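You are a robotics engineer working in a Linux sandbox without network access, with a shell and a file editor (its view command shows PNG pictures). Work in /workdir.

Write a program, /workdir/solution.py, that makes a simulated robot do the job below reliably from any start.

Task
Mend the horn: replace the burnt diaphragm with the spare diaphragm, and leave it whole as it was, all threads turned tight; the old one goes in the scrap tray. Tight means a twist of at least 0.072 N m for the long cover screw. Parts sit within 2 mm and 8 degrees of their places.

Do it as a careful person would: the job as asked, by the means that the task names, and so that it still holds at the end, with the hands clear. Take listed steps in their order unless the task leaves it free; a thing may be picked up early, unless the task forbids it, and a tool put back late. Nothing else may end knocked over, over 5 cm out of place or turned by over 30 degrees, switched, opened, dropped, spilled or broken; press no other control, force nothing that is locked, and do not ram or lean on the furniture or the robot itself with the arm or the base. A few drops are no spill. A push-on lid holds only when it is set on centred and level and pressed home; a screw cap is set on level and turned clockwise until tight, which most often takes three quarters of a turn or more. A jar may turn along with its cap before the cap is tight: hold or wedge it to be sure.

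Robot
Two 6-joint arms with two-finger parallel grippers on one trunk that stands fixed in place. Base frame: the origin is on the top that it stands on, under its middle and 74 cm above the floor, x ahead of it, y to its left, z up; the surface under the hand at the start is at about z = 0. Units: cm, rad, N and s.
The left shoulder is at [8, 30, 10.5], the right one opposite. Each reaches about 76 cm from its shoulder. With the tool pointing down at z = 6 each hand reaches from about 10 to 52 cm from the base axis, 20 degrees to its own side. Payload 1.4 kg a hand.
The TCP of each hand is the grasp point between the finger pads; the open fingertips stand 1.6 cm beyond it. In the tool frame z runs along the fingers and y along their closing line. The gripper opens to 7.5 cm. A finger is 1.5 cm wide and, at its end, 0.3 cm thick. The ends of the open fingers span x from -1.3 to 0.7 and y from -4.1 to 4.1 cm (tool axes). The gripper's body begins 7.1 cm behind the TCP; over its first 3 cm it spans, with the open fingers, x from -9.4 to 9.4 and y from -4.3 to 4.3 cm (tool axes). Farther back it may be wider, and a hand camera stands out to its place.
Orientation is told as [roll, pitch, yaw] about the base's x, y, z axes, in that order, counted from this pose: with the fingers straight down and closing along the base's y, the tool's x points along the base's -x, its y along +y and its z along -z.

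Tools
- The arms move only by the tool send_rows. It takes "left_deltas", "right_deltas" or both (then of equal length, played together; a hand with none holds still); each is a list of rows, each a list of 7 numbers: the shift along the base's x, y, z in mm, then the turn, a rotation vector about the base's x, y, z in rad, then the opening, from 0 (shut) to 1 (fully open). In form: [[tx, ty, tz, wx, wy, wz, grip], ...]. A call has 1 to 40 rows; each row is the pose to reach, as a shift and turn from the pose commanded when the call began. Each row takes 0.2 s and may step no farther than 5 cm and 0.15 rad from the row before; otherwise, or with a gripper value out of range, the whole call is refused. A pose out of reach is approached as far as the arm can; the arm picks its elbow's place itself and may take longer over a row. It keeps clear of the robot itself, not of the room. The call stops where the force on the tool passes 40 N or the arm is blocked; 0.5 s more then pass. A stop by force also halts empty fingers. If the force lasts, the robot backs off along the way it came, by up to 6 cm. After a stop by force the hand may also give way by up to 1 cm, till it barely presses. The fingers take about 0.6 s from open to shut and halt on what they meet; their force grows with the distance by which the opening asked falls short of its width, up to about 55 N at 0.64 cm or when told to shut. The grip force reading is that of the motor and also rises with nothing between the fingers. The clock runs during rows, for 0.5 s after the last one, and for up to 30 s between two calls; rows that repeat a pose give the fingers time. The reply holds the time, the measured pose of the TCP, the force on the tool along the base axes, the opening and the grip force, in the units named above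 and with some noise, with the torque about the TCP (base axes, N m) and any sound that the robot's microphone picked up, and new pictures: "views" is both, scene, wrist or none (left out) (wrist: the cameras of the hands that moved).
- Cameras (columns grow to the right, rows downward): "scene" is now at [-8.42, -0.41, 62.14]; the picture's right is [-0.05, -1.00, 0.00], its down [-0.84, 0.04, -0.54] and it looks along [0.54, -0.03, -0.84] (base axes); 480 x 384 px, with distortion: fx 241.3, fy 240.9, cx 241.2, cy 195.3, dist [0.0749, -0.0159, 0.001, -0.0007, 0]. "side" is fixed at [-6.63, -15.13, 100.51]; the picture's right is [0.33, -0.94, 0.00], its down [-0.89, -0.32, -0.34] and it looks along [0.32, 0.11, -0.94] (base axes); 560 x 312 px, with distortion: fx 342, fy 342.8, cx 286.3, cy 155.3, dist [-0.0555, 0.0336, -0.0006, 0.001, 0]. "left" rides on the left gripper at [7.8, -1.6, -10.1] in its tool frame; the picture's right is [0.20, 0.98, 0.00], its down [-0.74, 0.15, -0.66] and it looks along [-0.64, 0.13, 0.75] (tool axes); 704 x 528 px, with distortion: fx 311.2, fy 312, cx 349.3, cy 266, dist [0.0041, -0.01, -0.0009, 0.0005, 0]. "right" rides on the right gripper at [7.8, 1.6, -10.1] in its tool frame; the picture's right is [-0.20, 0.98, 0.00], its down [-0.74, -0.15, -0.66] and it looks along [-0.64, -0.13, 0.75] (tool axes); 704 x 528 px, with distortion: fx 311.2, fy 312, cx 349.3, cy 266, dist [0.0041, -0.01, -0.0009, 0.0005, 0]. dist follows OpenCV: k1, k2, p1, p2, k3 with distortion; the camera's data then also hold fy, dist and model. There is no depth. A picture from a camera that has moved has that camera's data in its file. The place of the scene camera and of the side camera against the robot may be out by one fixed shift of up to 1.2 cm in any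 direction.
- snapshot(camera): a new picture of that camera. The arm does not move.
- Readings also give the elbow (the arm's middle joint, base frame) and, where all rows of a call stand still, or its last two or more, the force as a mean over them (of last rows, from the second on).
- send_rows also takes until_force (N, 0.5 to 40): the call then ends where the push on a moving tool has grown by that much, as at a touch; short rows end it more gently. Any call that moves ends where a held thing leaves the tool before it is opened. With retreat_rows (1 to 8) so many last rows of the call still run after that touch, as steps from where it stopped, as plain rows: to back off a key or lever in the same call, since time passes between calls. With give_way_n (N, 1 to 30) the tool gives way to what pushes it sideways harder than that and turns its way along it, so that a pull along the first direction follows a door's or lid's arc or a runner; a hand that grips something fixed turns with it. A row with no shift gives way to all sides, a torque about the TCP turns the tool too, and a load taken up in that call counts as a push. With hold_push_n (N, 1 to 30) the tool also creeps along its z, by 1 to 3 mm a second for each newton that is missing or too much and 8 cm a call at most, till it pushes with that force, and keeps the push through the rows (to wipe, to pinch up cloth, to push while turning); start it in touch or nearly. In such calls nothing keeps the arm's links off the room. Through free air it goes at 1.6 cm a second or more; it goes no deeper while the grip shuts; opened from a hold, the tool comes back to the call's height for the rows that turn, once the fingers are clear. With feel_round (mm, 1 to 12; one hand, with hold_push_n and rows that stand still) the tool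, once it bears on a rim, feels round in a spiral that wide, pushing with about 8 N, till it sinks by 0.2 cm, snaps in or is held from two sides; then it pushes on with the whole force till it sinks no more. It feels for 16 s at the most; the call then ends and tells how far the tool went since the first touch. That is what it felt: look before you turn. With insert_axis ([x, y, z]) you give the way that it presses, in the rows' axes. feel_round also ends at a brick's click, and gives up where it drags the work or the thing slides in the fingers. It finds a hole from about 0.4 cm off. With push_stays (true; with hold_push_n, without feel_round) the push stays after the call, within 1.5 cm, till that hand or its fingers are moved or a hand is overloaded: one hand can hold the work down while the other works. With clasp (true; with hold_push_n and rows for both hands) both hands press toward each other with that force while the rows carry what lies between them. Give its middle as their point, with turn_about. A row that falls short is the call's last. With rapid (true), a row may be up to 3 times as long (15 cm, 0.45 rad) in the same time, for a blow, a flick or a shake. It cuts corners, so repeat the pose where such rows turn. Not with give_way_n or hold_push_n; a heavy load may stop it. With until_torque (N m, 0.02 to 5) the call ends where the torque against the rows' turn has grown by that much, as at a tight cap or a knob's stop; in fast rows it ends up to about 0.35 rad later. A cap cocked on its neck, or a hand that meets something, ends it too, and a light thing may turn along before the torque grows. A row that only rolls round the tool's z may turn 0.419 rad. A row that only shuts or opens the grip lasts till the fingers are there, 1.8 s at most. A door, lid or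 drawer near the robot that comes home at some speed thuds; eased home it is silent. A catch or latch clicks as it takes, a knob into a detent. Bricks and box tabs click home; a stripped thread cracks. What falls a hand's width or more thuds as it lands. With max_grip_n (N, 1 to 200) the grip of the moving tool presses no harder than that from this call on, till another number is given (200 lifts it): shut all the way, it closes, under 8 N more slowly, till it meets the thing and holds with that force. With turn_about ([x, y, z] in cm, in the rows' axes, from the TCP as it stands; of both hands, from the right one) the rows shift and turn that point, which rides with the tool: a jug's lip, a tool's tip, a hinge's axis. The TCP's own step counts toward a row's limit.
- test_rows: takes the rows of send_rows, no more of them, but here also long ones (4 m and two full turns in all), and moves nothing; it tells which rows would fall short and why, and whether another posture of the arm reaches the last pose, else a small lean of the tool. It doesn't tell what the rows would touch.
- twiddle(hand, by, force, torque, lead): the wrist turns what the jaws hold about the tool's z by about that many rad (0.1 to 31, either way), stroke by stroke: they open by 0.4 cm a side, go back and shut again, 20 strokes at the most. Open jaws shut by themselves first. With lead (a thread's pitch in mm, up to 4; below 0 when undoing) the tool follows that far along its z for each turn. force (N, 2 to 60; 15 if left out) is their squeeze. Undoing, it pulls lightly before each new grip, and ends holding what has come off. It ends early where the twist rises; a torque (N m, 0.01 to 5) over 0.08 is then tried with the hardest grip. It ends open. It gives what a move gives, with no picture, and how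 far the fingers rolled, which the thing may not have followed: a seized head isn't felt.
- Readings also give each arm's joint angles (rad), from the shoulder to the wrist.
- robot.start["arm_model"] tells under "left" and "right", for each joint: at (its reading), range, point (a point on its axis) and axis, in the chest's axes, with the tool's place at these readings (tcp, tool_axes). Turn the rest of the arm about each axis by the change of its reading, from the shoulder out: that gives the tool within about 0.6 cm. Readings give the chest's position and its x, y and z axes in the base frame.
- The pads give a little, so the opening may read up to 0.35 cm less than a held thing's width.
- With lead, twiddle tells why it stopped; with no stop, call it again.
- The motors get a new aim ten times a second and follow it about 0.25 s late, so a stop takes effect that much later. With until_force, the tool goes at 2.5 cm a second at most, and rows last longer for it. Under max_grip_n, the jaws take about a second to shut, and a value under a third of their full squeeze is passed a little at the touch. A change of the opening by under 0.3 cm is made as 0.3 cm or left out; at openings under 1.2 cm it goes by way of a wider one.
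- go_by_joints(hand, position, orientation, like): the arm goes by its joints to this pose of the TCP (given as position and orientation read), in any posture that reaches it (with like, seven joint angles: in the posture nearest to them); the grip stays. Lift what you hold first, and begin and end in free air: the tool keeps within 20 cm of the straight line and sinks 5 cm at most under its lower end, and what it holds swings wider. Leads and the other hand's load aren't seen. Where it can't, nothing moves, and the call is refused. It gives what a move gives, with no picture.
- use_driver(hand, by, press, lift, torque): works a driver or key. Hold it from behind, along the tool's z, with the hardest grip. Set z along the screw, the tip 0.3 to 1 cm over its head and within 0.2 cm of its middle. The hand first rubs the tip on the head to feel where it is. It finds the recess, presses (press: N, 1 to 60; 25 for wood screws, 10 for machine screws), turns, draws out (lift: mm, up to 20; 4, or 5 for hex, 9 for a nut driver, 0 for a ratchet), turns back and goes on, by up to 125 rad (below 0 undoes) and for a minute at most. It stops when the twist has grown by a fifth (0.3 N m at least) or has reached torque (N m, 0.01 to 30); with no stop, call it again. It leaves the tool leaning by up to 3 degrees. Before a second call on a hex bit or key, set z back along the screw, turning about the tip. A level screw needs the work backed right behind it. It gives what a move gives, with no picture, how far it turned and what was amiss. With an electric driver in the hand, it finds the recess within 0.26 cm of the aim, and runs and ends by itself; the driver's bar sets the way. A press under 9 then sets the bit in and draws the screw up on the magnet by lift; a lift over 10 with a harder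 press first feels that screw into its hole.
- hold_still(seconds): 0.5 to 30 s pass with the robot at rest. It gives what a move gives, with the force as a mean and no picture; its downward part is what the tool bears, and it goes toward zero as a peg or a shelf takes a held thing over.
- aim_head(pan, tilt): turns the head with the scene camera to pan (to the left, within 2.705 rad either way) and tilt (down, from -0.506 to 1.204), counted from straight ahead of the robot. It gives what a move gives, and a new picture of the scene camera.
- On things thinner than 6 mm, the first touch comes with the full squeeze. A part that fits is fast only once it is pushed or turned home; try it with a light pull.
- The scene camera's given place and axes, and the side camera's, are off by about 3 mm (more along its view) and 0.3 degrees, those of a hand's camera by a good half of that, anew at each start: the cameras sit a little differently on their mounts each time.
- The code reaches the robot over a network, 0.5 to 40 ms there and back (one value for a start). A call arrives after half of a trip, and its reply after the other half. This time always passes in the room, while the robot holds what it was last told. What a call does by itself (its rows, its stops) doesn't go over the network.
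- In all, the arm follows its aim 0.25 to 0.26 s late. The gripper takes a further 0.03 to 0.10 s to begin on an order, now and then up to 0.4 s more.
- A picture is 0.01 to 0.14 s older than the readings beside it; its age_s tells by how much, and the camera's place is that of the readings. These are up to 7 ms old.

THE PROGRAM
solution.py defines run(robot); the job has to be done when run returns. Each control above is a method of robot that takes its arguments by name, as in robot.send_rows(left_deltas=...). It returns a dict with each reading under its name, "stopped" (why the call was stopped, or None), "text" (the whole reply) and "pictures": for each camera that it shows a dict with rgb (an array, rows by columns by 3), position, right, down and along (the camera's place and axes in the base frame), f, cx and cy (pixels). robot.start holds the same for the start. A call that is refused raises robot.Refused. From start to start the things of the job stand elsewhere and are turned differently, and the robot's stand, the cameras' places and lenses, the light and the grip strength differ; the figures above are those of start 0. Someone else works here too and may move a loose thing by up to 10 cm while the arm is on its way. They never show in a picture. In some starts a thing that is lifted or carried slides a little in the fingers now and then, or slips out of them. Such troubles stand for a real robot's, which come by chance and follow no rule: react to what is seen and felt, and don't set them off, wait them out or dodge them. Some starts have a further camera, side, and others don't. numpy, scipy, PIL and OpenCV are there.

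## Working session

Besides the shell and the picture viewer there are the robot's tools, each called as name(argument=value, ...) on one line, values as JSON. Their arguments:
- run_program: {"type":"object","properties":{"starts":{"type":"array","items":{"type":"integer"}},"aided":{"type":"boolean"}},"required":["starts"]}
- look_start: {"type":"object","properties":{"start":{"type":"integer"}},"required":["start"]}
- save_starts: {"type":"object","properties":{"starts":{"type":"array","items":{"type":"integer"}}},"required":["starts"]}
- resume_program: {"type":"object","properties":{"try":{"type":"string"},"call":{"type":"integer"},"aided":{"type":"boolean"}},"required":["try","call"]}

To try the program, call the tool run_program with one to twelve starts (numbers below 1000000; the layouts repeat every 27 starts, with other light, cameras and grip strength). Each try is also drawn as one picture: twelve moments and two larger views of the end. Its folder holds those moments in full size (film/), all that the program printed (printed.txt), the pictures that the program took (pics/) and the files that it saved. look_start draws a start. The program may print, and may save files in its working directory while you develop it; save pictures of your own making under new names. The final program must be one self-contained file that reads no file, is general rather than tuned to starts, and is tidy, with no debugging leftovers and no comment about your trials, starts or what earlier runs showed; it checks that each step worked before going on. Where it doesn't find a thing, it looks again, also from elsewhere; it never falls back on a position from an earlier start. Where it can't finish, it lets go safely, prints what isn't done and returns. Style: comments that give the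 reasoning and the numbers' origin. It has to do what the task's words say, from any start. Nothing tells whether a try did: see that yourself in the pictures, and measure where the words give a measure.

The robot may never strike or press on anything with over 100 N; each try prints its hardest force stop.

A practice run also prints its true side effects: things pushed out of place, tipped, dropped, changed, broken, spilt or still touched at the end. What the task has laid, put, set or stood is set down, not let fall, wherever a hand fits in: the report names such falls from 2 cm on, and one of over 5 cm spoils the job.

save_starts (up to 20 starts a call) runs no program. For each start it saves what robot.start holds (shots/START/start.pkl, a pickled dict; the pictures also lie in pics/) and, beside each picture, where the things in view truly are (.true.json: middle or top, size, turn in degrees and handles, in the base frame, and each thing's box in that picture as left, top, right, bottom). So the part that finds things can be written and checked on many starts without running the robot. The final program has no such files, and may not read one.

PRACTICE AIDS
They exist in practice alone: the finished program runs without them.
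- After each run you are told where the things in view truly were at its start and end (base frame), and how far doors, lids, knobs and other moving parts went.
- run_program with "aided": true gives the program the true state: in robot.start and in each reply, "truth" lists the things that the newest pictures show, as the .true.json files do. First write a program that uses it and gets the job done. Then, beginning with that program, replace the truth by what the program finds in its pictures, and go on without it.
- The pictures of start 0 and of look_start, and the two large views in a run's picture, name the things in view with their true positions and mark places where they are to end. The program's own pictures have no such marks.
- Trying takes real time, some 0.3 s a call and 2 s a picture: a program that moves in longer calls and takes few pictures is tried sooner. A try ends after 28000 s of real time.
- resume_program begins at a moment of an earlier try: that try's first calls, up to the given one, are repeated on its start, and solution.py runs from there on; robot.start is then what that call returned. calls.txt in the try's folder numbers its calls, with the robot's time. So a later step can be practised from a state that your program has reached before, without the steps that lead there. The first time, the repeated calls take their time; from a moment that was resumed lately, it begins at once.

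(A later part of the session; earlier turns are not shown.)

View /workdir/v/a.png

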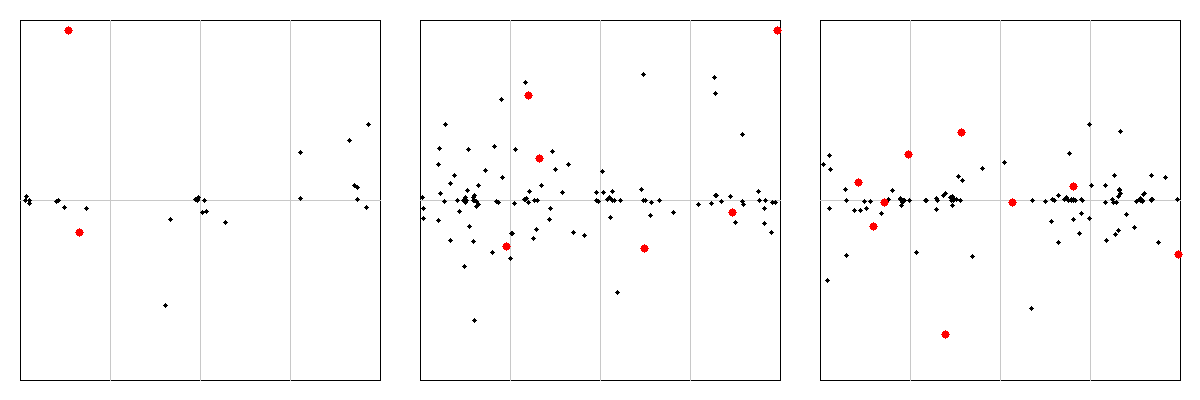

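```bash
cd /workdir && ls && wc -l src/*.py && cat src/c_arm.py
```

```text
dev
pics
rings
runs
shots
solution.py
solution_072.py
src
src_bak1
src_bak2
src_bak3
src_bak4
src_bak5
src_bak6
src_bak7
src_bak8
src_old
src_pin
start0
v
    88 src/a_head.py
   505 src/b_vision.py
   460 src/c_arm.py
    65 src/d_models.py
   309 src/e_bench.py
   369 src/f_parts.py
   397 src/g_job.py
    17 src/h_run.py
  2210 total


# ---------------------------------------------------------------- what is known of the arms and things

class GiveUp(Exception):
    """A step that can't be finished."""


class Dropped(GiveUp):
    """A held thing has left the fingers."""


class HeldDown(GiveUp):
    """The cover doesn't come up because a screw is in its thread."""


class Belief:
    """One Kalman filter over the errors of both arms' readings and the poses of the things."""

    def __init__(self):
        self.members, self.cov = [], np.zeros((0, 0))

    def join(self, member, spread):
        """Take in a member with independent errors of that spread; gives its place in the filter."""
        place = slice(len(self.cov), len(self.cov) + len(spread))
        self.cov = np.pad(self.cov, (0, len(spread)))
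        self.cov[place, place] = np.diag(np.square(spread))
        self.members.append(member)
        return place

    def update(self, G, doubt, step, doubt_after):
        """Take in a fit that moved the six numbers G @ errors by step and narrowed their doubt."""
        gain = self.cov @ G.T @ np.linalg.inv(doubt)
        self.cov -= gain @ (doubt - doubt_after) @ gain.T
        self.cov = (self.cov + self.cov.T) / 2
        change = gain @ step
        for member in self.members:
            member.correct(change[member.place])


def carried(A, B):
    """The matrix that turns a nudge of pose A into that of a pose B which rides on it."""
    D = inv(B) @ A
    R = D[:3, :3]
    return np.block([[R, np.cross(D[:3, 3], R.T).T], [np.zeros((3, 3)), R]])


class Thing:
    """A thing with its model. It stands in the room, or rides on a holder: a hand or another thing."""

    def __init__(self, belief, name, solids):
        self.belief, self.name, self.solids = belief, name, solids
        self.corners = np.vstack([solid.corners() for solid in solids])
        self.holder, self.local, self.last_seen = None, None, None
        self.place = belief.join(self, np.zeros(6))

    @property
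    def pose(self):
        return self.local if self.holder is None else self.holder.pose @ self.local

    @property
    def found(self):
        return self.local is not None and getattr(self.holder, 'found', True)

    def correct(self, change):
        if self.local is not None:
            self.local = nudge(self.local, change)

    def slopes(self):
        """The nudge of its pose for each error in the filter."""
        G = np.zeros((6, len(self.belief.cov)))
        G[:, self.place] = np.eye(6)
        return G if self.holder is None else G + carried(self.holder.pose, self.pose) @ self.holder.slopes()

    def put(self, pose, spread, holder=None):
        """Forget what was known: it is within spread of pose, in its holder's axes if it has one."""
        self.holder, self.local = holder, pose
        self.belief.cov[self.place], self.belief.cov[:, self.place] = 0, 0
        self.loosen(spread)

    def hand_to(self, holder):
        """From now on it rides on holder (None: it stands), from where it is believed to be."""
        pose, G = self.pose, self.slopes()
        if holder is not None:
            G = G - carried(holder.pose, pose) @ holder.slopes()
        F = np.eye(len(self.belief.cov))
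        F[self.place] = G
        self.belief.cov = F @ self.belief.cov @ F.T
        self.holder, self.local = holder, pose if holder is None else inv(holder.pose) @ pose

    def scatter(self, spread, in_fingers=False):
        """The covariance of a move of that spread, in its own axes or in its hand's about the pinch."""
        A = carried(shift(*PINCH), self.local) if in_fingers else np.eye(6)
        return A * np.square(spread) @ A.T

    def loosen(self, spread, in_fingers=False):
        self.belief.cov[self.place, self.place] += self.scatter(spread, in_fingers)


# ---------------------------------------------------------------- the arms

SHOULDER = np.eye(6)[1]
PINCH = np.array([0, 0, 1.2])       # the middle of the finger pads in the tool's axes
WRIST = np.array([-4.4, 0, -16.6])  # where the last two joints' axes meet


def hand_spheres(mirror, width, tips):
    """Spheres (x, y, z, radius in the tool's axes) that fill fingers, body, camera and wrist."""
    spheres = [(x, y, -8.7, 1.7) for x in (-7.8, -5.4, -3, -.8) for y in (-2.8, 0, 2.8)]
    spheres += [(7.8, 1.6 * mirror, -10.1, 3), (3.5, 0, -12, 2.5), (-4.4, 0, -12.5, 4.5), (-4.4, 0, -17, 5.5)]
    for z in (1.6, -.6, -2.6, -4.6, -6.4)[0 if tips else 1:]:
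        # A finger is a wedge that widens by 0.93 cm and thickens by 0.27 cm for each cm from its tip.
        back, radius = -.8 - .93 * (1.8 - z), .15 + .135 * (1.8 - z)
        spheres += [(x, side * (width / 2 + radius), z, radius) for side in (-1, 1)
                    for x in np.linspace(back + radius, .7 - radius, int(-back / 2) + 2)]
    return np.array(spheres)


class Arm:
    """One arm: where its hand truly is, and how to get it to a pose in spite of its soft joints."""

    # A joint moves only once its aim leads it by about this much (measured in small steps).
    PLAY = np.array([6.5, 13, 12, 7, 5, 5]) * 1e-3
    # No weight rests on the first joint's gear, so the arm trails that motor by this much (seen by camera).
    BACKLASH = .0025
    # Stiffness in N cm / rad, from how far each joint gives under the driver's weight.
    STIFFNESS = np.array([80, 80, 80, 10, 10, 10]) * 100.
    COUNT = .0015       # a turn below this can't be told from none
    SHORT = 14          # nearer the shoulder than this, its arc meets the table at over 30 degrees from plumb

    def __init__(self, robot, belief, side):
        self.robot, self.belief, self.side = robot, belief, side
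        self.mirror = 1 if side == 'right' else -1
        model = robot.start['arm_model'][side]
        chest = frame(np.array(robot.start['chest axes']).T, robot.start['chest position'])
        self.joints = [k for k, axis in enumerate(model['axis']) if any(axis)]
        self.zero, self.limits, points, axes = (np.array(model[k], float)[self.joints]
                                                for k in ('at', 'range', 'point', 'axis'))
        self.points = apply(chest, points)
        self.axes = axes @ chest[:3, :3].T / np.linalg.norm(axes, axis=1, keepdims=True)
        u, _, vt = np.linalg.svd(np.array(model['tool_axes'], float).T)
        self.home = chest @ frame(u @ vt, model['tcp'])
        # Each joint truly stands at its reading + an offset + a share of its travel + a give under load
        # + a share of its backlash.
        self.errors = np.zeros(24)
        self.place = belief.join(self, np.r_[[.015, .025, .025, .045, .045, .045], [.02] * 6, [5e-5] * 6, [.4] * 6])
        self.forces = {}        # name: (point in the tool's axes, force of the hand on it in the base's axes)
        self.other, self.held, self.held_width = None, None, 0.
        self.q, self.slack, self.trim = self.zero, np.zeros(6), np.zeros(6)
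        self.read(robot.start)
        self.opening, self.aim = min(1., self.width / 7.5), self.q + self.slack
        view = View(robot.start['pictures'][side])
        self.mount = fit_mount(view, inv(self.chain(self.q)[0]) @ view.pose, self.mirror, self.width)

    def read(self, reply, aims=()):
        # The joints read in steps of 0.1 degree; the pose, read to 0.1 mm and 1 mrad, refines them.
        q = np.array(reply[self.side + '_joint angles'])[self.joints]
        roll, pitch, yaw = reply[self.side + '_orientation']
        turn = rot(yaw * UP) @ rot([0, pitch, 0]) @ rot([roll, 0, 0]) @ np.diag([-1., 1., -1.])
        T, J = self.chain(q)
        weight = np.r_[[.006] * 3, [.0004] * 3] ** -2
        miss = gap(T, frame(turn, reply[self.side + '_position']))
        q = q + np.linalg.solve(J.T * weight @ J + np.eye(6) / .0006 ** 2, J.T * weight @ miss)
        # The aims on the way here tell on which side of the backlash the arm was left.
        swing, before = self.q[0], self.slack[0]
        for aim in aims:
            swing = np.clip(swing, *(aim[0] - self.trim[0] + self.PLAY[0] * np.array([-1, 1])))
        self.slack[0] = np.clip(q[0] - swing, -self.BACKLASH, self.BACKLASH)
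        q = q - self.slack
        # What the error model leaves out grows with the way travelled.
        self.loosen(.004 * np.sqrt(abs(q - self.q)) + .15 * abs(self.slack[0] - before) * np.eye(6)[0])
        self.q, self.width, self.reply = q, reply[self.side + '_gripper_width'], reply

    def correct(self, change):
        self.errors += change

    def loosen(self, spread):
        """Allow for a change of that spread in the joints' offsets."""
        offsets = self.place.start + np.arange(6)
        self.belief.cov[offsets, offsets] += np.square(spread)

    def links(self, q):
        """The tool's pose at joint angles q, and a point and the axis of each joint."""
        T, points, axes = np.eye(4), [], []
        for point, axis, turn in zip(self.points, self.axes, q - self.zero):
            points.append(apply(T, point))
            axes.append(T[:3, :3] @ axis)
            R = rot(axis * turn)
            T = T @ frame(R, point - R @ point)
        return T @ self.home, np.array(points), np.array(axes)

    def chain(self, q):
        """The tool's pose at joint angles q, and its nudge for each joint's turn."""
        T, points, axes = self.links(q)
        return T, np.vstack([(np.cross(axes, T[:3, 3] - points) @ T[:3, :3]).T, (axes @ T[:3, :3]).T])

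    def torques(self, q):
        if not self.forces:
            return np.zeros(6)
        T, J = self.chain(q)
        local = [(point, T[:3, :3].T @ force) for point, force in self.forces.values()]
        return J.T @ sum(np.r_[force, np.cross(point, force)] for point, force in local)

    def terms(self, q):
        return np.array([np.ones(6), q - self.zero, self.torques(q), self.slack])

    def angles(self, q):
        return q + (self.errors.reshape(4, 6) * self.terms(q)).sum(0)

    def truly(self, q):
        return self.chain(self.angles(q))

    @property
    def pose(self):
        return self.truly(self.q)[0]

    def slopes(self):
        G = np.zeros((6, len(self.belief.cov)))
        J = self.truly(self.q)[1]
        G[:, self.place] = np.hstack([J * term for term in self.terms(self.q)])
        return G

    def solve(self, goal, q=None):
        """The readings at which the hand truly is at goal, or None if it is out of reach."""
        q = self.q if q is None else q
        weight = np.r_[1, 1, 1, 20, 20, 20]
        for _ in range(12):
            T, J = self.truly(q)
            miss, J = gap(T, goal) * weight, J * weight[:, None]
            if np.linalg.norm(miss) < .003:
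                return q
            step = np.linalg.solve(J.T @ J + .05 * np.eye(6), J.T @ miss)
            # 0.05 rad short of the limits leaves room for the aim to lead the joint.
            q = np.clip(q + step / max(1, abs(step).max() / .5), self.limits[:, 0] + .05, self.limits[:, 1] - .05)
        return None

    def bearing(self, point):
        """The heading from the arm's foot to a point."""
        return np.arctan2(point[1] - self.points[0, 1], point[0] - self.points[0, 0])

    def range_of(self, pose):
        """The level distance from the arm's foot to a pose."""
        return np.linalg.norm(pose[:2, 3] - self.points[0, :2])

    def folded(self, bearing):
        """Readings with the hand 18 cm out and 28 cm up, leaning by 45 degrees: above all on the table."""
        return np.array([bearing * self.mirror, -.68, 1.75, 1.29, np.pi / 2, 0])

    def reach(self, goal):
        """Like solve, but whatever the arm's present posture.

        The first guess is in closed form, from the arm model's build: the shoulder lies 2 cm ahead of
        the foot, three links of 26.4, 25.2 and 7.4 cm swing in one plane, and they end in the wrist.
        """
        wrist = apply(goal, WRIST)
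        bearing = self.bearing(wrist)
        R = rot(-bearing * UP) @ goal[:3, :3] * [-1, 1, -1]
        pitch, roll, spin = np.arctan2(R[0, 2], R[2, 2]), np.arcsin(R[1, 2].clip(-1, 1)), np.arctan2(R[1, 0], R[1, 1])
        out = np.linalg.norm((wrist - self.points[0])[:2]) - 2 + 7.4 * np.sin(pitch)
        up = wrist[2] - self.points[1, 2] + 7.4 * np.cos(pitch)
        cosine = (out ** 2 + up ** 2 - 26.4 ** 2 - 25.2 ** 2) / (2 * 26.4 * 25.2)
        bend = np.arccos(np.clip(cosine, -1, .99))
        shoulder = np.arctan2(out, up) - np.arctan2(25.2 * np.sin(bend), 26.4 + 25.2 * np.cos(bend))
        q = np.array([bearing * self.mirror, shoulder, bend + .24, np.pi + pitch - shoulder - bend - .24,
                      np.pi / 2 + roll * self.mirror, -spin * self.mirror])
        if cosine > 1.05 or (q < self.limits[:, 0] - .05).any() or (q > self.limits[:, 1] + .05).any():
            return None
        return self.solve(goal, q)

    def spheres(self, q, hand, upper_arm=False):
        """The spheres of hand, and spheres along the arm, in the base's axes."""
        T, joints, _ = self.links(self.angles(q))
        arm = [np.linspace(joints[k], joints[k + 1], 7) for k in ((1, 2) if upper_arm else (2,))]
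        return np.vstack([np.c_[apply(T, hand[:, :3]), hand[:, 3]], np.c_[np.vstack(arm), [5.] * 7 * len(arm)]])

    def hand(self, load=True):
        spheres = hand_spheres(self.mirror, self.width, True)
        if self.held and load:
            corners = apply(self.held.local, self.held.corners)
            spheres = np.vstack([spheres, np.c_[corners, np.zeros(len(corners))]])
        return spheres

    def strain(self, q):
        return self.torques(q) / self.STIFFNESS

    def rows(self, start, stop, pace):
        """The number of even steps from start to stop in each of which the hand shifts and turns by less than pace."""
        speeds = np.array([self.chain(at)[1] @ (stop - start) for at in np.linspace(start, stop, 3)])
        return int((np.linalg.norm(speeds.reshape(3, 2, 3), axis=2) / pace).max()) + 1

    def deltas(self, aims):
        """Joint aims as the robot's rows."""
        base = self.chain(self.aim)[0]
        rows = [[*10 * (T[:3, 3] - base[:3, 3]), *rotvec(T[:3, :3] @ base[:3, :3].T), self.opening]
                for T, _ in map(self.chain, aims)]
        return {self.side + '_deltas': np.array(rows).tolist()}

    def permits(self, goal):
        """Whether the robot's guard against meeting itself lets the hand come down to goal."""
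        aims = [self.reach(shift(z=rise) @ goal) for rise in (5, 0)]
        return all(aim is not None for aim in aims) and 'short' not in self.robot.test_rows(**self.deltas(aims))['text']

    def send(self, aims, **options):
        """Play rows through these joint aims. False if the robot cut the move short."""
        # A row may step 5 cm and 0.15 rad at most, so longer steps are split.
        aims = [aim for a, b in zip([self.aim, *aims], aims)
                for aim in np.linspace(a, b, self.rows(a, b, (4.5, .135)) + 1)[1:]]
        for first in range(0, len(aims), 40):
            some = aims[first:first + 40]
            reply = self.robot.send_rows(**self.deltas(some), **options)
            self.read(reply, [] if reply['stopped'] else some)
            self.aim = some[-1]
            for arm in (self, self.other) if reply['stopped'] else ():
                # After a stop the robot aims both arms at where they stand.
                arm.aim = arm.q + arm.slack
            self.other.read(reply)
            if self.held and self.width < self.held_width - .8:
                raise Dropped(f'the {self.held.name} slipped out of the {self.side} hand')
            if self.reply['stopped']:
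                return False
            if 'out of reach' in self.reply['text'] and abs(self.lead()).max() > .03:
                self.aim = self.rest()
                return False
        return True

    def lead(self):
        return self.aim - self.q - self.trim - self.strain(self.q)

    def rest(self):
        """The aim that pulls on no joint, so that none slips."""
        return self.aim - self.lead() + self.slack

    def follow(self, route):
        """Lead the joints through route, each aim ahead by the play in the joint's direction."""
        aims, lead, last, run = [], np.clip(self.lead(), -self.PLAY, self.PLAY), self.q, np.zeros(6)
        for q in route:
            step = np.where(abs(q - last) > self.COUNT / 2, q - last, 0)
            run = np.where(step * run < 0, 0, run) + step
            lead, last = np.where(step, np.sign(step) * self.PLAY, lead), last + step
            aims.append(last + lead + self.trim + self.strain(q))
        if not self.send(aims):
            return False
        # A joint that has run freely should trail its aim by just the play; what is left over is an offset.
        excess = np.clip(self.lead() - np.sign(run) * self.PLAY, -self.PLAY, self.PLAY)
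        self.trim += .3 * excess * (abs(run) > 10 * self.COUNT)
        return True

    def glide(self, stops, pace=2.5):
        """Move through these readings, the hand pace cm a row at most."""
        route, q = [], self.q
        for stop in stops:
            rows = self.rows(q, stop, (pace, .04 * pace))
            # The first row is split as it also takes up the play, the last so that the joints catch up.
            steps = [.4, *range(1, rows), *(rows - np.array([.4, .15, .04, 0]))]
            route += [q + (stop - q) * step / rows for step in steps]
            q = stop
        return self.follow(route)

    def go(self, goal, pace=1.5):
        """A short move to a pose."""
        stop = self.solve(goal)
        if stop is None:
            raise GiveUp(f'the {self.side} hand can not reach {goal[:3, 3].round(1)}')
        return self.glide([stop], pace)

    def settle(self, goal, within, turn, point=PINCH, tries=10):
        """Correct till a point (tool axes) is within those bounds (base axes) of its place at goal.

        Each joint that is moved lands a reading step or two off, and more if it has to turn back,
        so of all sets of joints the one is moved that promises the smallest miss.
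        """
        scale, drag = 1 / np.r_[within, [turn] * 3], 0
        for attempt in range(tries + 1):
            T, J = self.truly(self.q)
            weights = np.kron(np.eye(2), T[:3, :3]) * scale[:, None]
            J = weights @ carried(T, T @ shift(*point)) @ J
            miss = weights @ gap(T @ shift(*point), goal @ shift(*point))
            if abs(miss).max() < 1 or attempt == tries:
                return abs(miss).max() < 1
            lead, options = self.lead() - drag, []
            for chosen in list(itertools.product((0, 1), repeat=6))[1:]:
                A = J * chosen
                step = np.linalg.solve(A.T @ A + np.eye(6) / .03 ** 2, A.T @ miss)
                slack = abs(np.sign(step) * self.PLAY - lead)
                scatter = (A ** 2).sum(0) @ (.5 * self.COUNT + .06 * slack) ** 2
                options.append((np.sum((miss - A @ step) ** 2) + scatter, chosen, step))
            _, chosen, step = min(options)
            eased, before = np.clip(lead, -.6 * self.PLAY, .6 * self.PLAY), self.q
            self.send([self.aim - lead + np.where(chosen, .85 * step + np.sign(step) * self.PLAY, eased)] * 2)
            # A joint that stuck, or trails by more than the play, is led by that much more next time.
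            lead, moved = self.lead() - drag, self.q - before
            way = np.sign(moved) * (abs(moved) > 1.5 * self.COUNT) * chosen
            excess = np.where(way, .5 * (lead - way * self.PLAY), lead - np.clip(lead, -self.PLAY, self.PLAY))
            drag += np.clip(excess, -self.PLAY, self.PLAY)

    def lever(self, q, point):
        """How far a point (tool axes) rises for each rad of the shoulder."""
        T, J = self.truly(q)
        return T[2, :3] @ (carried(T, T @ shift(*point)) @ J)[:3, 1]

    def above(self, goal, rise, point=PINCH):
        """The pose from which a dip of that much ends at goal."""
        q = self.reach(goal)
        if q is None or abs(self.lever(q, point)) < self.SHORT:
            return shift(z=rise) @ goal
        return self.truly(q + SHOULDER * rise / self.lever(q, point))[0]

    def dip(self, rise, point=PINCH):
        """Raise or lower a point (tool axes) by the shoulder alone; gives how far it fell short.

        The shoulder is about level with the work, so this is a nearly plumb move, and as the other
        joints stay at rest it has none of their sideways scatter. It pushes with some 5 N at most.
        It takes the last 5 mm in two further steps so as not to overshoot.
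        """
        lever, start = self.lever(self.q, point), self.q
        if abs(lever) < self.SHORT:
            plumb = shift(z=rise) @ self.pose
            self.go(plumb, pace=.8)
            return (plumb - self.pose)[2, 3] * np.sign(rise)
        goal, way = self.q[1] + rise / lever, np.sign(rise / lever)
        aim = self.rest() + SHOULDER * way * self.PLAY[1]
        for share in (max(.5, 1 - .5 / max(abs(rise), .01)), .7, 1):
            turn = share * (goal - self.q[1])
            if turn * way < self.COUNT / 2:
                break
            rows = np.linspace(0, turn, int(abs(turn * lever) / .4) + 2)[1:]
            if not self.send([aim + SHOULDER * row for row in [*rows, rows[-1]]]) or way * self.lead()[1] > .035:
                break
            # Another joint that has crept meanwhile is drawn back.
            aim = np.where(SHOULDER, self.aim, self.rest() + 2 * (start - self.q))
        return (goal - self.q[1]) * way * abs(lever)

    def grip(self, width, **options):
        self.opening = float(np.clip(width / 7.5, 0, 1))
        # Under a force limit the fingers may still be on their way when a call ends.
        for _ in range(5):
            before = self.width
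            self.send([self.rest()] * 3, **options)
            if min(abs(self.width - width), abs(self.width - before)) < .15:
                break

    def let_go(self, width, gently=False):
        """Open the hand; if gently, the squeeze is eased off first, so that a light part isn't flicked away."""
        self.held, self.forces = None, {}
        if gently:
            self.grip(self.width + .1)
        self.grip(width)

    def release(self, width):
        """Let go of a load that hangs free. The aim stays, or the wrist would sag by 3 mm before the fingers open."""
        self.held, self.forces, self.opening = None, {}, width / 7.5
        self.send([self.aim] * 3)
        self.grip(width)

    def view(self):
        self.send([self.aim], views='wrist')
        view = View(self.reply['pictures'][self.side])
        hide_gripper(view, self.mount, self.mirror, self.width)
        view.pose = self.pose @ self.mount
        return view
```

```bash
cd /workdir && cat src/f_parts.py
```

```text
# ---------------------------------------------------------------- handling the horn's parts

# seat: height of its underside in the horn. grip: height of the pinch on it; the fingers end 0.85 cm
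# lower, just above what lies beneath. hover: height over the seat at which it touches nothing yet.
# The weights (N) are reckoned from how far the wrist gives under each.
Part = collections.namedtuple('Part', 'seat grip width opening squeeze hover weight')
DIAPHRAGM = Part(PLATE, 1.37, 5.4, 7.5, 15, .7, .1)
PARTS = {'cover': Part(PLATE, 3.45, 3.9, 5.4, 20, 1.05, .9), 'ring': Part(9., 1.1, 5.4, 7.5, 15, .5, .3),
         'burnt diaphragm': DIAPHRAGM, 'spare diaphragm': DIAPHRAGM}

# A way to hold a part: the arm, and the pose of its hand in the part's axes.
Grip = collections.namedtuple('Grip', 'arm pose')


class Fitter(Bench):
    """Moves parts between the horn and the table."""

    def __init__(self, robot):
        super().__init__(robot)
        self.failed = []    # (arm, pose of its hand) of each grip that went wrong
        self.blocked = []   # the spots where a part could not be lowered to the table
        self.knocked = False    # whether something has fallen since the parts in the horn were looked at

    def seat_of(self, part):
        return self.horn.pose @ shift(z=PARTS[part.name].seat)

    def cramped(self, place):
        """Whether a place is so near an arm's foot that the robot's guard may refuse a grip there."""
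        return min(arm.range_of(place) for arm in self.arms) < 21

    def opening(self, part, place):
        return PARTS[part.name].width + 1 if self.cramped(place) else PARTS[part.name].opening

    def space(self, part, grip, place):
        """The room round the open hand at a part in that place, and on its way down; -1 if it is out of reach."""
        arm, pose = grip.arm, place @ grip.pose
        if abs(wrap(heading_of(pose) - arm.bearing(pose[:3, 3]))) > 1.8:
            return -1
        low = arm.reach(pose)
        high = None if low is None else arm.solve(shift(z=5) @ pose, low)
        if high is None:
            return -1
        hand = hand_spheres(arm.mirror, self.opening(part, place), False)
        return self.room(arm, np.linspace(low, high, 3), hand, [part, *self.making_way(arm)]).min()

    def grips(self, part, options, place, needed=.7):
        """The grips (arm, heading, tilt) of options for which there is room with the part in that place.

        The roomiest come first, but those like one that has failed come last.
        """
        def failures(grip):
            return sum(arm is grip.arm and np.linalg.norm(gap(place @ grip.pose, pose) * np.repeat([1, 10], 3)) < 3
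                       for arm, pose in self.failed)

        grips = [Grip(arm, hand_pose(PARTS[part.name].grip * UP, heading, tilt) @ shift(*-PINCH))
                 for arm, heading, tilt in options]
        rated = [(min(self.space(part, grip, place), 2), grip) for grip in grips]
        rated.sort(key=lambda pair: 5 * failures(pair[1]) - pair[0])
        return [grip for space, grip in rated if space > needed]

    def permitted(self, part, grips):
        """Those of the grips that the robot's guard allows where the part lies."""
        if not self.cramped(part.pose):
            return grips
        for arm in self.arms:
            self.stand_back(arm)
            if not arm.held:
                arm.grip(self.opening(part, part.pose))
        return [grip for grip in grips if grip.arm.permits(part.pose @ grip.pose)]

    def horn_heading(self):
        """The left hand's heading at the horn: straight from its arm, but well off the diaphragm's tabs."""
        return np.clip(self.left.bearing(self.horn.pose[:3, 3]) - yaw_of(self.horn.pose), -1.3, -.9)

    def horn_grips(self, part, place, needed=.7):
        """The left hand's grips on a part in that place that also serve at the horn."""
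        # Leaning more reaches farther, but brings the hand's camera within 1.5 cm of the table.
        lean = np.interp(self.left.range_of(self.horn.pose), (52, 57), (.6, .76))
        options = [(self.left, self.horn_heading() + swing, lean) for swing in (0, -.1, .1, -.2, .2)]
        return [grip for grip in self.grips(part, options, place, needed)
                if self.left.reach(shift(z=5) @ self.seat_of(part) @ grip.pose) is not None]

    def any_grips(self, part, arms):
        """The grips by which a part can be lifted from where it lies."""
        if part.holder is self.horn:
            return self.horn_grips(part, part.pose)
        # Closing within 40 degrees of the line of a diaphragm's tabs would meet the tabs.
        headings = [a for a in np.radians(range(0, 360, 15)) if part not in self.diaphragms or abs(np.sin(a)) > .64]
        options = []
        for arm, tilt in itertools.product(arms, (.3, .1, .6, .75, -.2, -.4)):
            ahead = arm.bearing(part.pose[:3, 3]) - yaw_of(part.pose)
            options += [(arm, heading, tilt) for heading in sorted(headings, key=lambda a: abs(wrap(a - ahead)))]
        return self.permitted(part, self.grips(part, options, part.pose))

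    def spots(self, part):
        """Free places on the table in easy reach of the left hand, the roomier and nearer first."""
        foot = self.left.points[0] * [1, 1, 0]
        spots = np.array([foot + radius * np.array([np.cos(a), np.sin(a), 0])
                          for radius in range(26, 47, 4) for a in np.arange(-1.5, .9, .1)])
        gaps = [self.left_end - spots[:, 1], *(solid.distance(spots) for solid in FIXTURES + self.blocked)]
        for thing in self.known(part):
            gaps += [solid.distance(apply(inv(thing.pose), spots)) for solid in thing.solids]
            if thing is self.tray or thing.name in PARTS and thing.holder is None:
                # The hand's camera needs the 14 cm before each thing that the hand has yet to visit.
                toward = (foot - thing.pose[:3, 3]) / np.linalg.norm(foot - thing.pose[:3, 3])
                gaps.append(cdist(spots, thing.pose[:3, 3] + np.outer([6, 10, 14], toward)).min(1) - 2.5)
        free = np.min(gaps, 0) - abs(part.corners[:, :2]).max()
        cost = .1 * np.linalg.norm(spots - part.pose[:3, 3], axis=1) - np.minimum(free, 4)
        usable = (free > 1.5) & (spots[:, 0] < self.back - 6)
        return [spots[k] for k in np.argsort(cost) if usable[k] and not self.cramped(upright(spots[k]))]

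    def waiting_place(self, part, grips):
        """One of the grips, and a place for a part from which the left hand can later put it into the horn.

        If no single move turns it far enough, this gives one that turns it part of the way.
        """
        spots = self.spots(part)[:40]
        for needed, turns in ((1.9, (0, .35, -.35, .7, -.7)), (1.1, (0, .35, -.35, .7, -.7, 1.4, -1.4, 2.1, -2.1))):
            for turn, spot in itertools.product(turns, spots):
                place = upright(spot, self.left.bearing(spot) - self.horn_heading() + turn)
                if abs(turn) > 1 or self.horn_grips(part, place, needed):
                    for grip in grips:
                        if self.space(part, grip, place) > needed:
                            return grip, place
        raise GiveUp(f'there is no room to move the {part.name}')

    def approach(self, part, grip):
        """Bring the open fingers round a part, looking on the way; False if that doesn't come off."""
        arm = grip.arm
        self.stand_back(arm.other)
        self.travel(arm, arm.above(part.pose @ grip.pose, 5))
        arm.grip(self.opening(part, part.pose))
        for rise in (2, .2, None):
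            if part not in self.see(arm, *self.sights(part)):
                return False
            if rise is not None:
                arm.go(arm.above(part.pose @ grip.pose, rise), pace=.8)
        arm.settle(part.pose @ grip.pose, (.15, .15, .1), .025)
        return np.linalg.norm(gap(arm.pose, part.pose @ grip.pose)[:3]) < .5

    def sights(self, part):
        return [self.horn, part] if part.holder is self.horn else [part]

    def pick(self, part, grip):
        """Take a part and lift it clear; False if it wasn't where expected or wasn't caught."""
        arm, size, holder, opening = grip.arm, PARTS[part.name], part.holder, self.opening(part, part.pose)
        if self.approach(part, grip):
            arm.grip(0, max_grip_n=size.squeeze)
            if abs(arm.width - size.width) < .35:
                self.take(arm, part)
                arm.forces['weight'] = (part.local[:3, 3], size.weight * UP)
                if part is not self.cover or holder is None or self.cover_comes_free():
                    arm.dip(3)
                    self.check_load(arm, *[holder] * bool(holder))
                    return True
                arm.dip(size.seat - part.pose[2, 3])
                part.hand_to(holder)
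                arm.let_go(opening)
                arm.dip(3)
                raise HeldDown('a screw holds the cover down')
            arm.grip(opening)
        self.failed.append((arm, part.pose @ grip.pose))
        arm.dip(3)
        arm.grip(7.5)
        return False

    def cover_comes_free(self):
        """Lift the cover a little. If a screw holds, it stays down, tilts, or drags the light horn along."""
        before = self.horn.pose
        if self.left.dip(1.6) > .7 or not self.check_load(self.left, self.horn):
            return False
        lift = gap(self.seat_of(self.cover), self.cover.pose)
        return lift[2] > .8 and np.linalg.norm(lift[3:5]) < .15 and np.linalg.norm(gap(before, self.horn.pose)[:3]) < .5

    def take(self, arm, thing):
        """The fingers have closed on a thing, which moves it a little."""
        arm.held, arm.held_width = thing, arm.width
        thing.hand_to(arm)
        thing.loosen([.1, .1, .05, .02, .02, .03])

    def check_load(self, arm, *others):
        """Look how the held part sits in the fingers now; gives those of the others that were seen."""
        view, part = self.picture(arm), arm.held
        part.loosen(SLIDE, in_fingers=True)
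        self.fit(view, arm, part)
        return [thing for thing in others if self.fit(view, arm, thing)]

    def set_down(self, arm, place):
        """Stand the held part on the table or in the tray; False, and still held, if it doesn't come down."""
        part = arm.held
        self.travel(arm, arm.above(place @ inv(part.local), 4.5))
        self.check_load(arm)
        arm.go(arm.above(place @ inv(part.local), 1.2))
        # Aiming 2.5 mm too low makes sure of the touch and presses with a newton or two.
        if arm.dip(place[2, 3] - part.pose[2, 3] - .25) > 1:
            self.blocked.append(Drum('table', 2, (0, 1), place[:2, 3]))
            arm.dip(3.5)
            return False
        part.put(upright([*part.pose[:2, 3], place[2, 3]], yaw_of(part.pose)), FLAT + [.4, .4, 0, 0, 0, .03])
        arm.let_go(self.opening(part, place), gently=True)
        arm.dip(3.5)
        self.see(arm, part)
        arm.grip(7.5)
        return True

    def sits(self, part):
        """Whether a part is within 1.6 mm of its seat, level to 2 degrees and turned by less than 5.

        The task allows 2 mm and 8 degrees; the rest is left for the camera's error.
        """
        miss = gap(self.seat_of(part), part.pose)
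        turn = 0 if part is self.ring else abs(miss[5])
        return np.linalg.norm(miss[:3]) < .16 and np.linalg.norm(miss[3:5]) < .035 and turn < .09

    def hover(self, part, rise):
        """The left hand's pose that has a part that far over its seat: the cover level, the others ready to dip."""
        seated = self.seat_of(part) @ inv(part.local)
        if part is self.cover:
            return shift(z=rise) @ seated
        # As the wrist gives, a dip ends about 0.8 mm farther out than it is aimed.
        short = rot(heading_of(seated) * UP) @ [-.08, 0, 0]
        return self.left.above(shift(*short) @ seated, rise, part.local[:3, 3])

    def line_up(self, part):
        """Bring the held part just over its seat; False if the horn is lost from sight on the way."""
        arm, low = self.left, PARTS[part.name].hover
        self.travel(arm, self.hover(part, 5))
        # On the way down the hand overshoots by 3 mm, and by as much again with its first correction.
        for rise in (2.8, low + (.65 if part is self.cover else .3), None):
            if not self.check_load(arm, self.horn):
                return False
            if rise is not None:
                arm.go(self.hover(part, rise), pace=.8)
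        near = .06
        for _ in range(4):
            arm.settle(self.hover(part, low), (near, near, .2 if part is self.cover else .12), .012, part.local[:3, 3])
            if len(self.see(arm, self.horn, part)) < 2:
                return False
            miss = np.linalg.norm((part.pose - self.hover(part, low) @ part.local)[:2, 3])
            if miss < 1.5 * near:
                break
        return miss < 2.5 * near

    def seat(self, part):
        """Set the held part into the horn and let go; True if it then sits in its place."""
        arm, size = self.left, PARTS[part.name]
        for _ in range(3):
            if self.line_up(part):
                break
            arm.dip(size.seat + 5 - part.pose[2, 3])
            self.inspect(self.horn, arm)
        else:
            raise GiveUp(f'the {part.name} could not be lined up with the horn')
        # The cover's screws hang 5 mm out of it. Held while they enter their threads, it wrenches them aside,
        # so it is let go with their tips just over the holes, and they guide it home.
        if part is not self.cover:
            arm.dip(size.seat - .05 - part.pose[2, 3], part.local[:3, 3])
        part.put(upright(size.seat * UP, yaw_of(inv(self.horn.pose) @ part.pose)), np.repeat([.15, .03], 3), self.horn)
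        if part is self.cover:
            arm.release(size.opening)
        else:
            arm.let_go(size.opening, gently=True)
        arm.dip(3)
        seen = self.see(arm, self.horn, part)
        arm.grip(7.5)
        return len(seen) == 2 and self.sits(part)

    def nearest_arms(self, part):
        return sorted((arm for arm in self.arms if not arm.held), key=lambda arm: arm.range_of(part.pose))

    def persist(self, part, attempt):
        """Repeat an attempt at a part till it works, finding the part anew each time."""
        for _ in range(9):
            if part.holder is None:
                self.inspect(part, *self.nearest_arms(part))
            try:
                if attempt(part):
                    return
            except Dropped as trouble:
                print(f'{trouble}; looking for it')
                self.recover(part)
            if part.holder is self.horn and not self.in_horn(part):
                self.recover(part)
        raise GiveUp(f'the {part.name} could not be moved')

    def recover(self, part):
        """A part has fallen: it is looked for under the hand, all over the table, and in the horn."""
        holder, part.last_seen, fell = part.holder, part.pose, inv(self.horn.pose) @ part.pose
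        part.put(upright([*part.pose[:2, 3], 0], yaw_of(part.pose)), ASLANT + [2, 2, 0, 0, 0, .3])
        self.knocked = True
        if holder in self.arms:
            holder.let_go(7.5)
            holder.dip(3)
        try:
            self.inspect(part, *self.nearest_arms(part))
        except GiveUp:
            lead = part.pose
            if not self.find_in_horn(part, fell):
                part.put(lead, ASLANT + [2, 2, 0, 0, 0, .3])
                raise

    def find_in_horn(self, part, fell):
        """Whether a part that fell from that pose over the horn is seen in its seat or near it."""
        for share in (0, .5, 1):
            place = upright([*share * fell[:2, 3].clip(-4, 4), PARTS[part.name].seat], yaw_of(fell))
            part.put(place, ASLANT + [.7, .7, 0, 0, 0, .2], self.horn)
            if self.in_horn(part):
                return True
        return False

    def in_horn(self, part):
        """Look at the horn; True if a part is seen about where it is thought to lie in it."""
        self.inspect(self.horn, self.left)
        # The ring's outline also fits the diaphragm, but then comes out far lower than its seat.
        return bool(self.see(self.left, part)) and part.local[2, 3] > PARTS[part.name].seat - .25

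    def park_part(self, part):
        """Move a part to where it can wait for the left hand."""
        grip, place = self.waiting_place(part, self.any_grips(part, self.nearest_arms(part)))
        if not self.pick(part, grip):
            return False
        while not self.set_down(grip.arm, place):
            place = self.waiting_place(part, [grip])[1]
        return True

    def make_ready(self, part):
        """True if the left hand can take a part the right way round for the horn; else it is moved."""
        if not self.cramped(part.pose) and self.horn_grips(part, part.pose, 1):
            return True
        self.park_part(part)
        return False

    def in_tray(self, part):
        return abs(gap(self.tray.pose, part.pose)[:2]).max() < 4.5

    def scrap(self, part):
        """Lay a part in the middle of the scrap tray."""
        self.inspect(self.tray, self.left)
        grips = self.any_grips(part, [self.left])
        if not grips:
            # It may have slipped into the tray and lie too near a wall for the fingers.
            return self.in_tray(part)
        if not self.pick(part, grips[0]):
            return False
        for _ in range(3):
            self.inspect(self.tray, self.left)
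            floor = apply(self.tray.pose, .4 * UP)
            places = [upright(floor, self.left.bearing(floor) - heading_of(grips[0].pose) + turn)
                      for turn in (0, .3, -.3, .6, -.6)]
            if self.set_down(self.left, max(places, key=lambda place: min(self.space(part, grips[0], place), 1.3))):
                return self.in_tray(part)
        raise GiveUp(f'the {part.name} does not come down into the tray')

    def install(self, part):
        """Put a part into the horn."""
        beneath = {self.ring: self.spare, self.cover: self.ring}.get(part)
        if part.holder is None and beneath and self.knocked:
            self.knocked = False
            if not self.in_horn(beneath):
                self.recover(beneath)
            if not self.sits(beneath):
                self.persist(beneath, self.install)
            return False
        if part.holder is None and not self.make_ready(part):
            return False
        grips = self.horn_grips(part, part.pose)
        return bool(grips) and self.pick(part, grips[0]) and self.seat(part)
```

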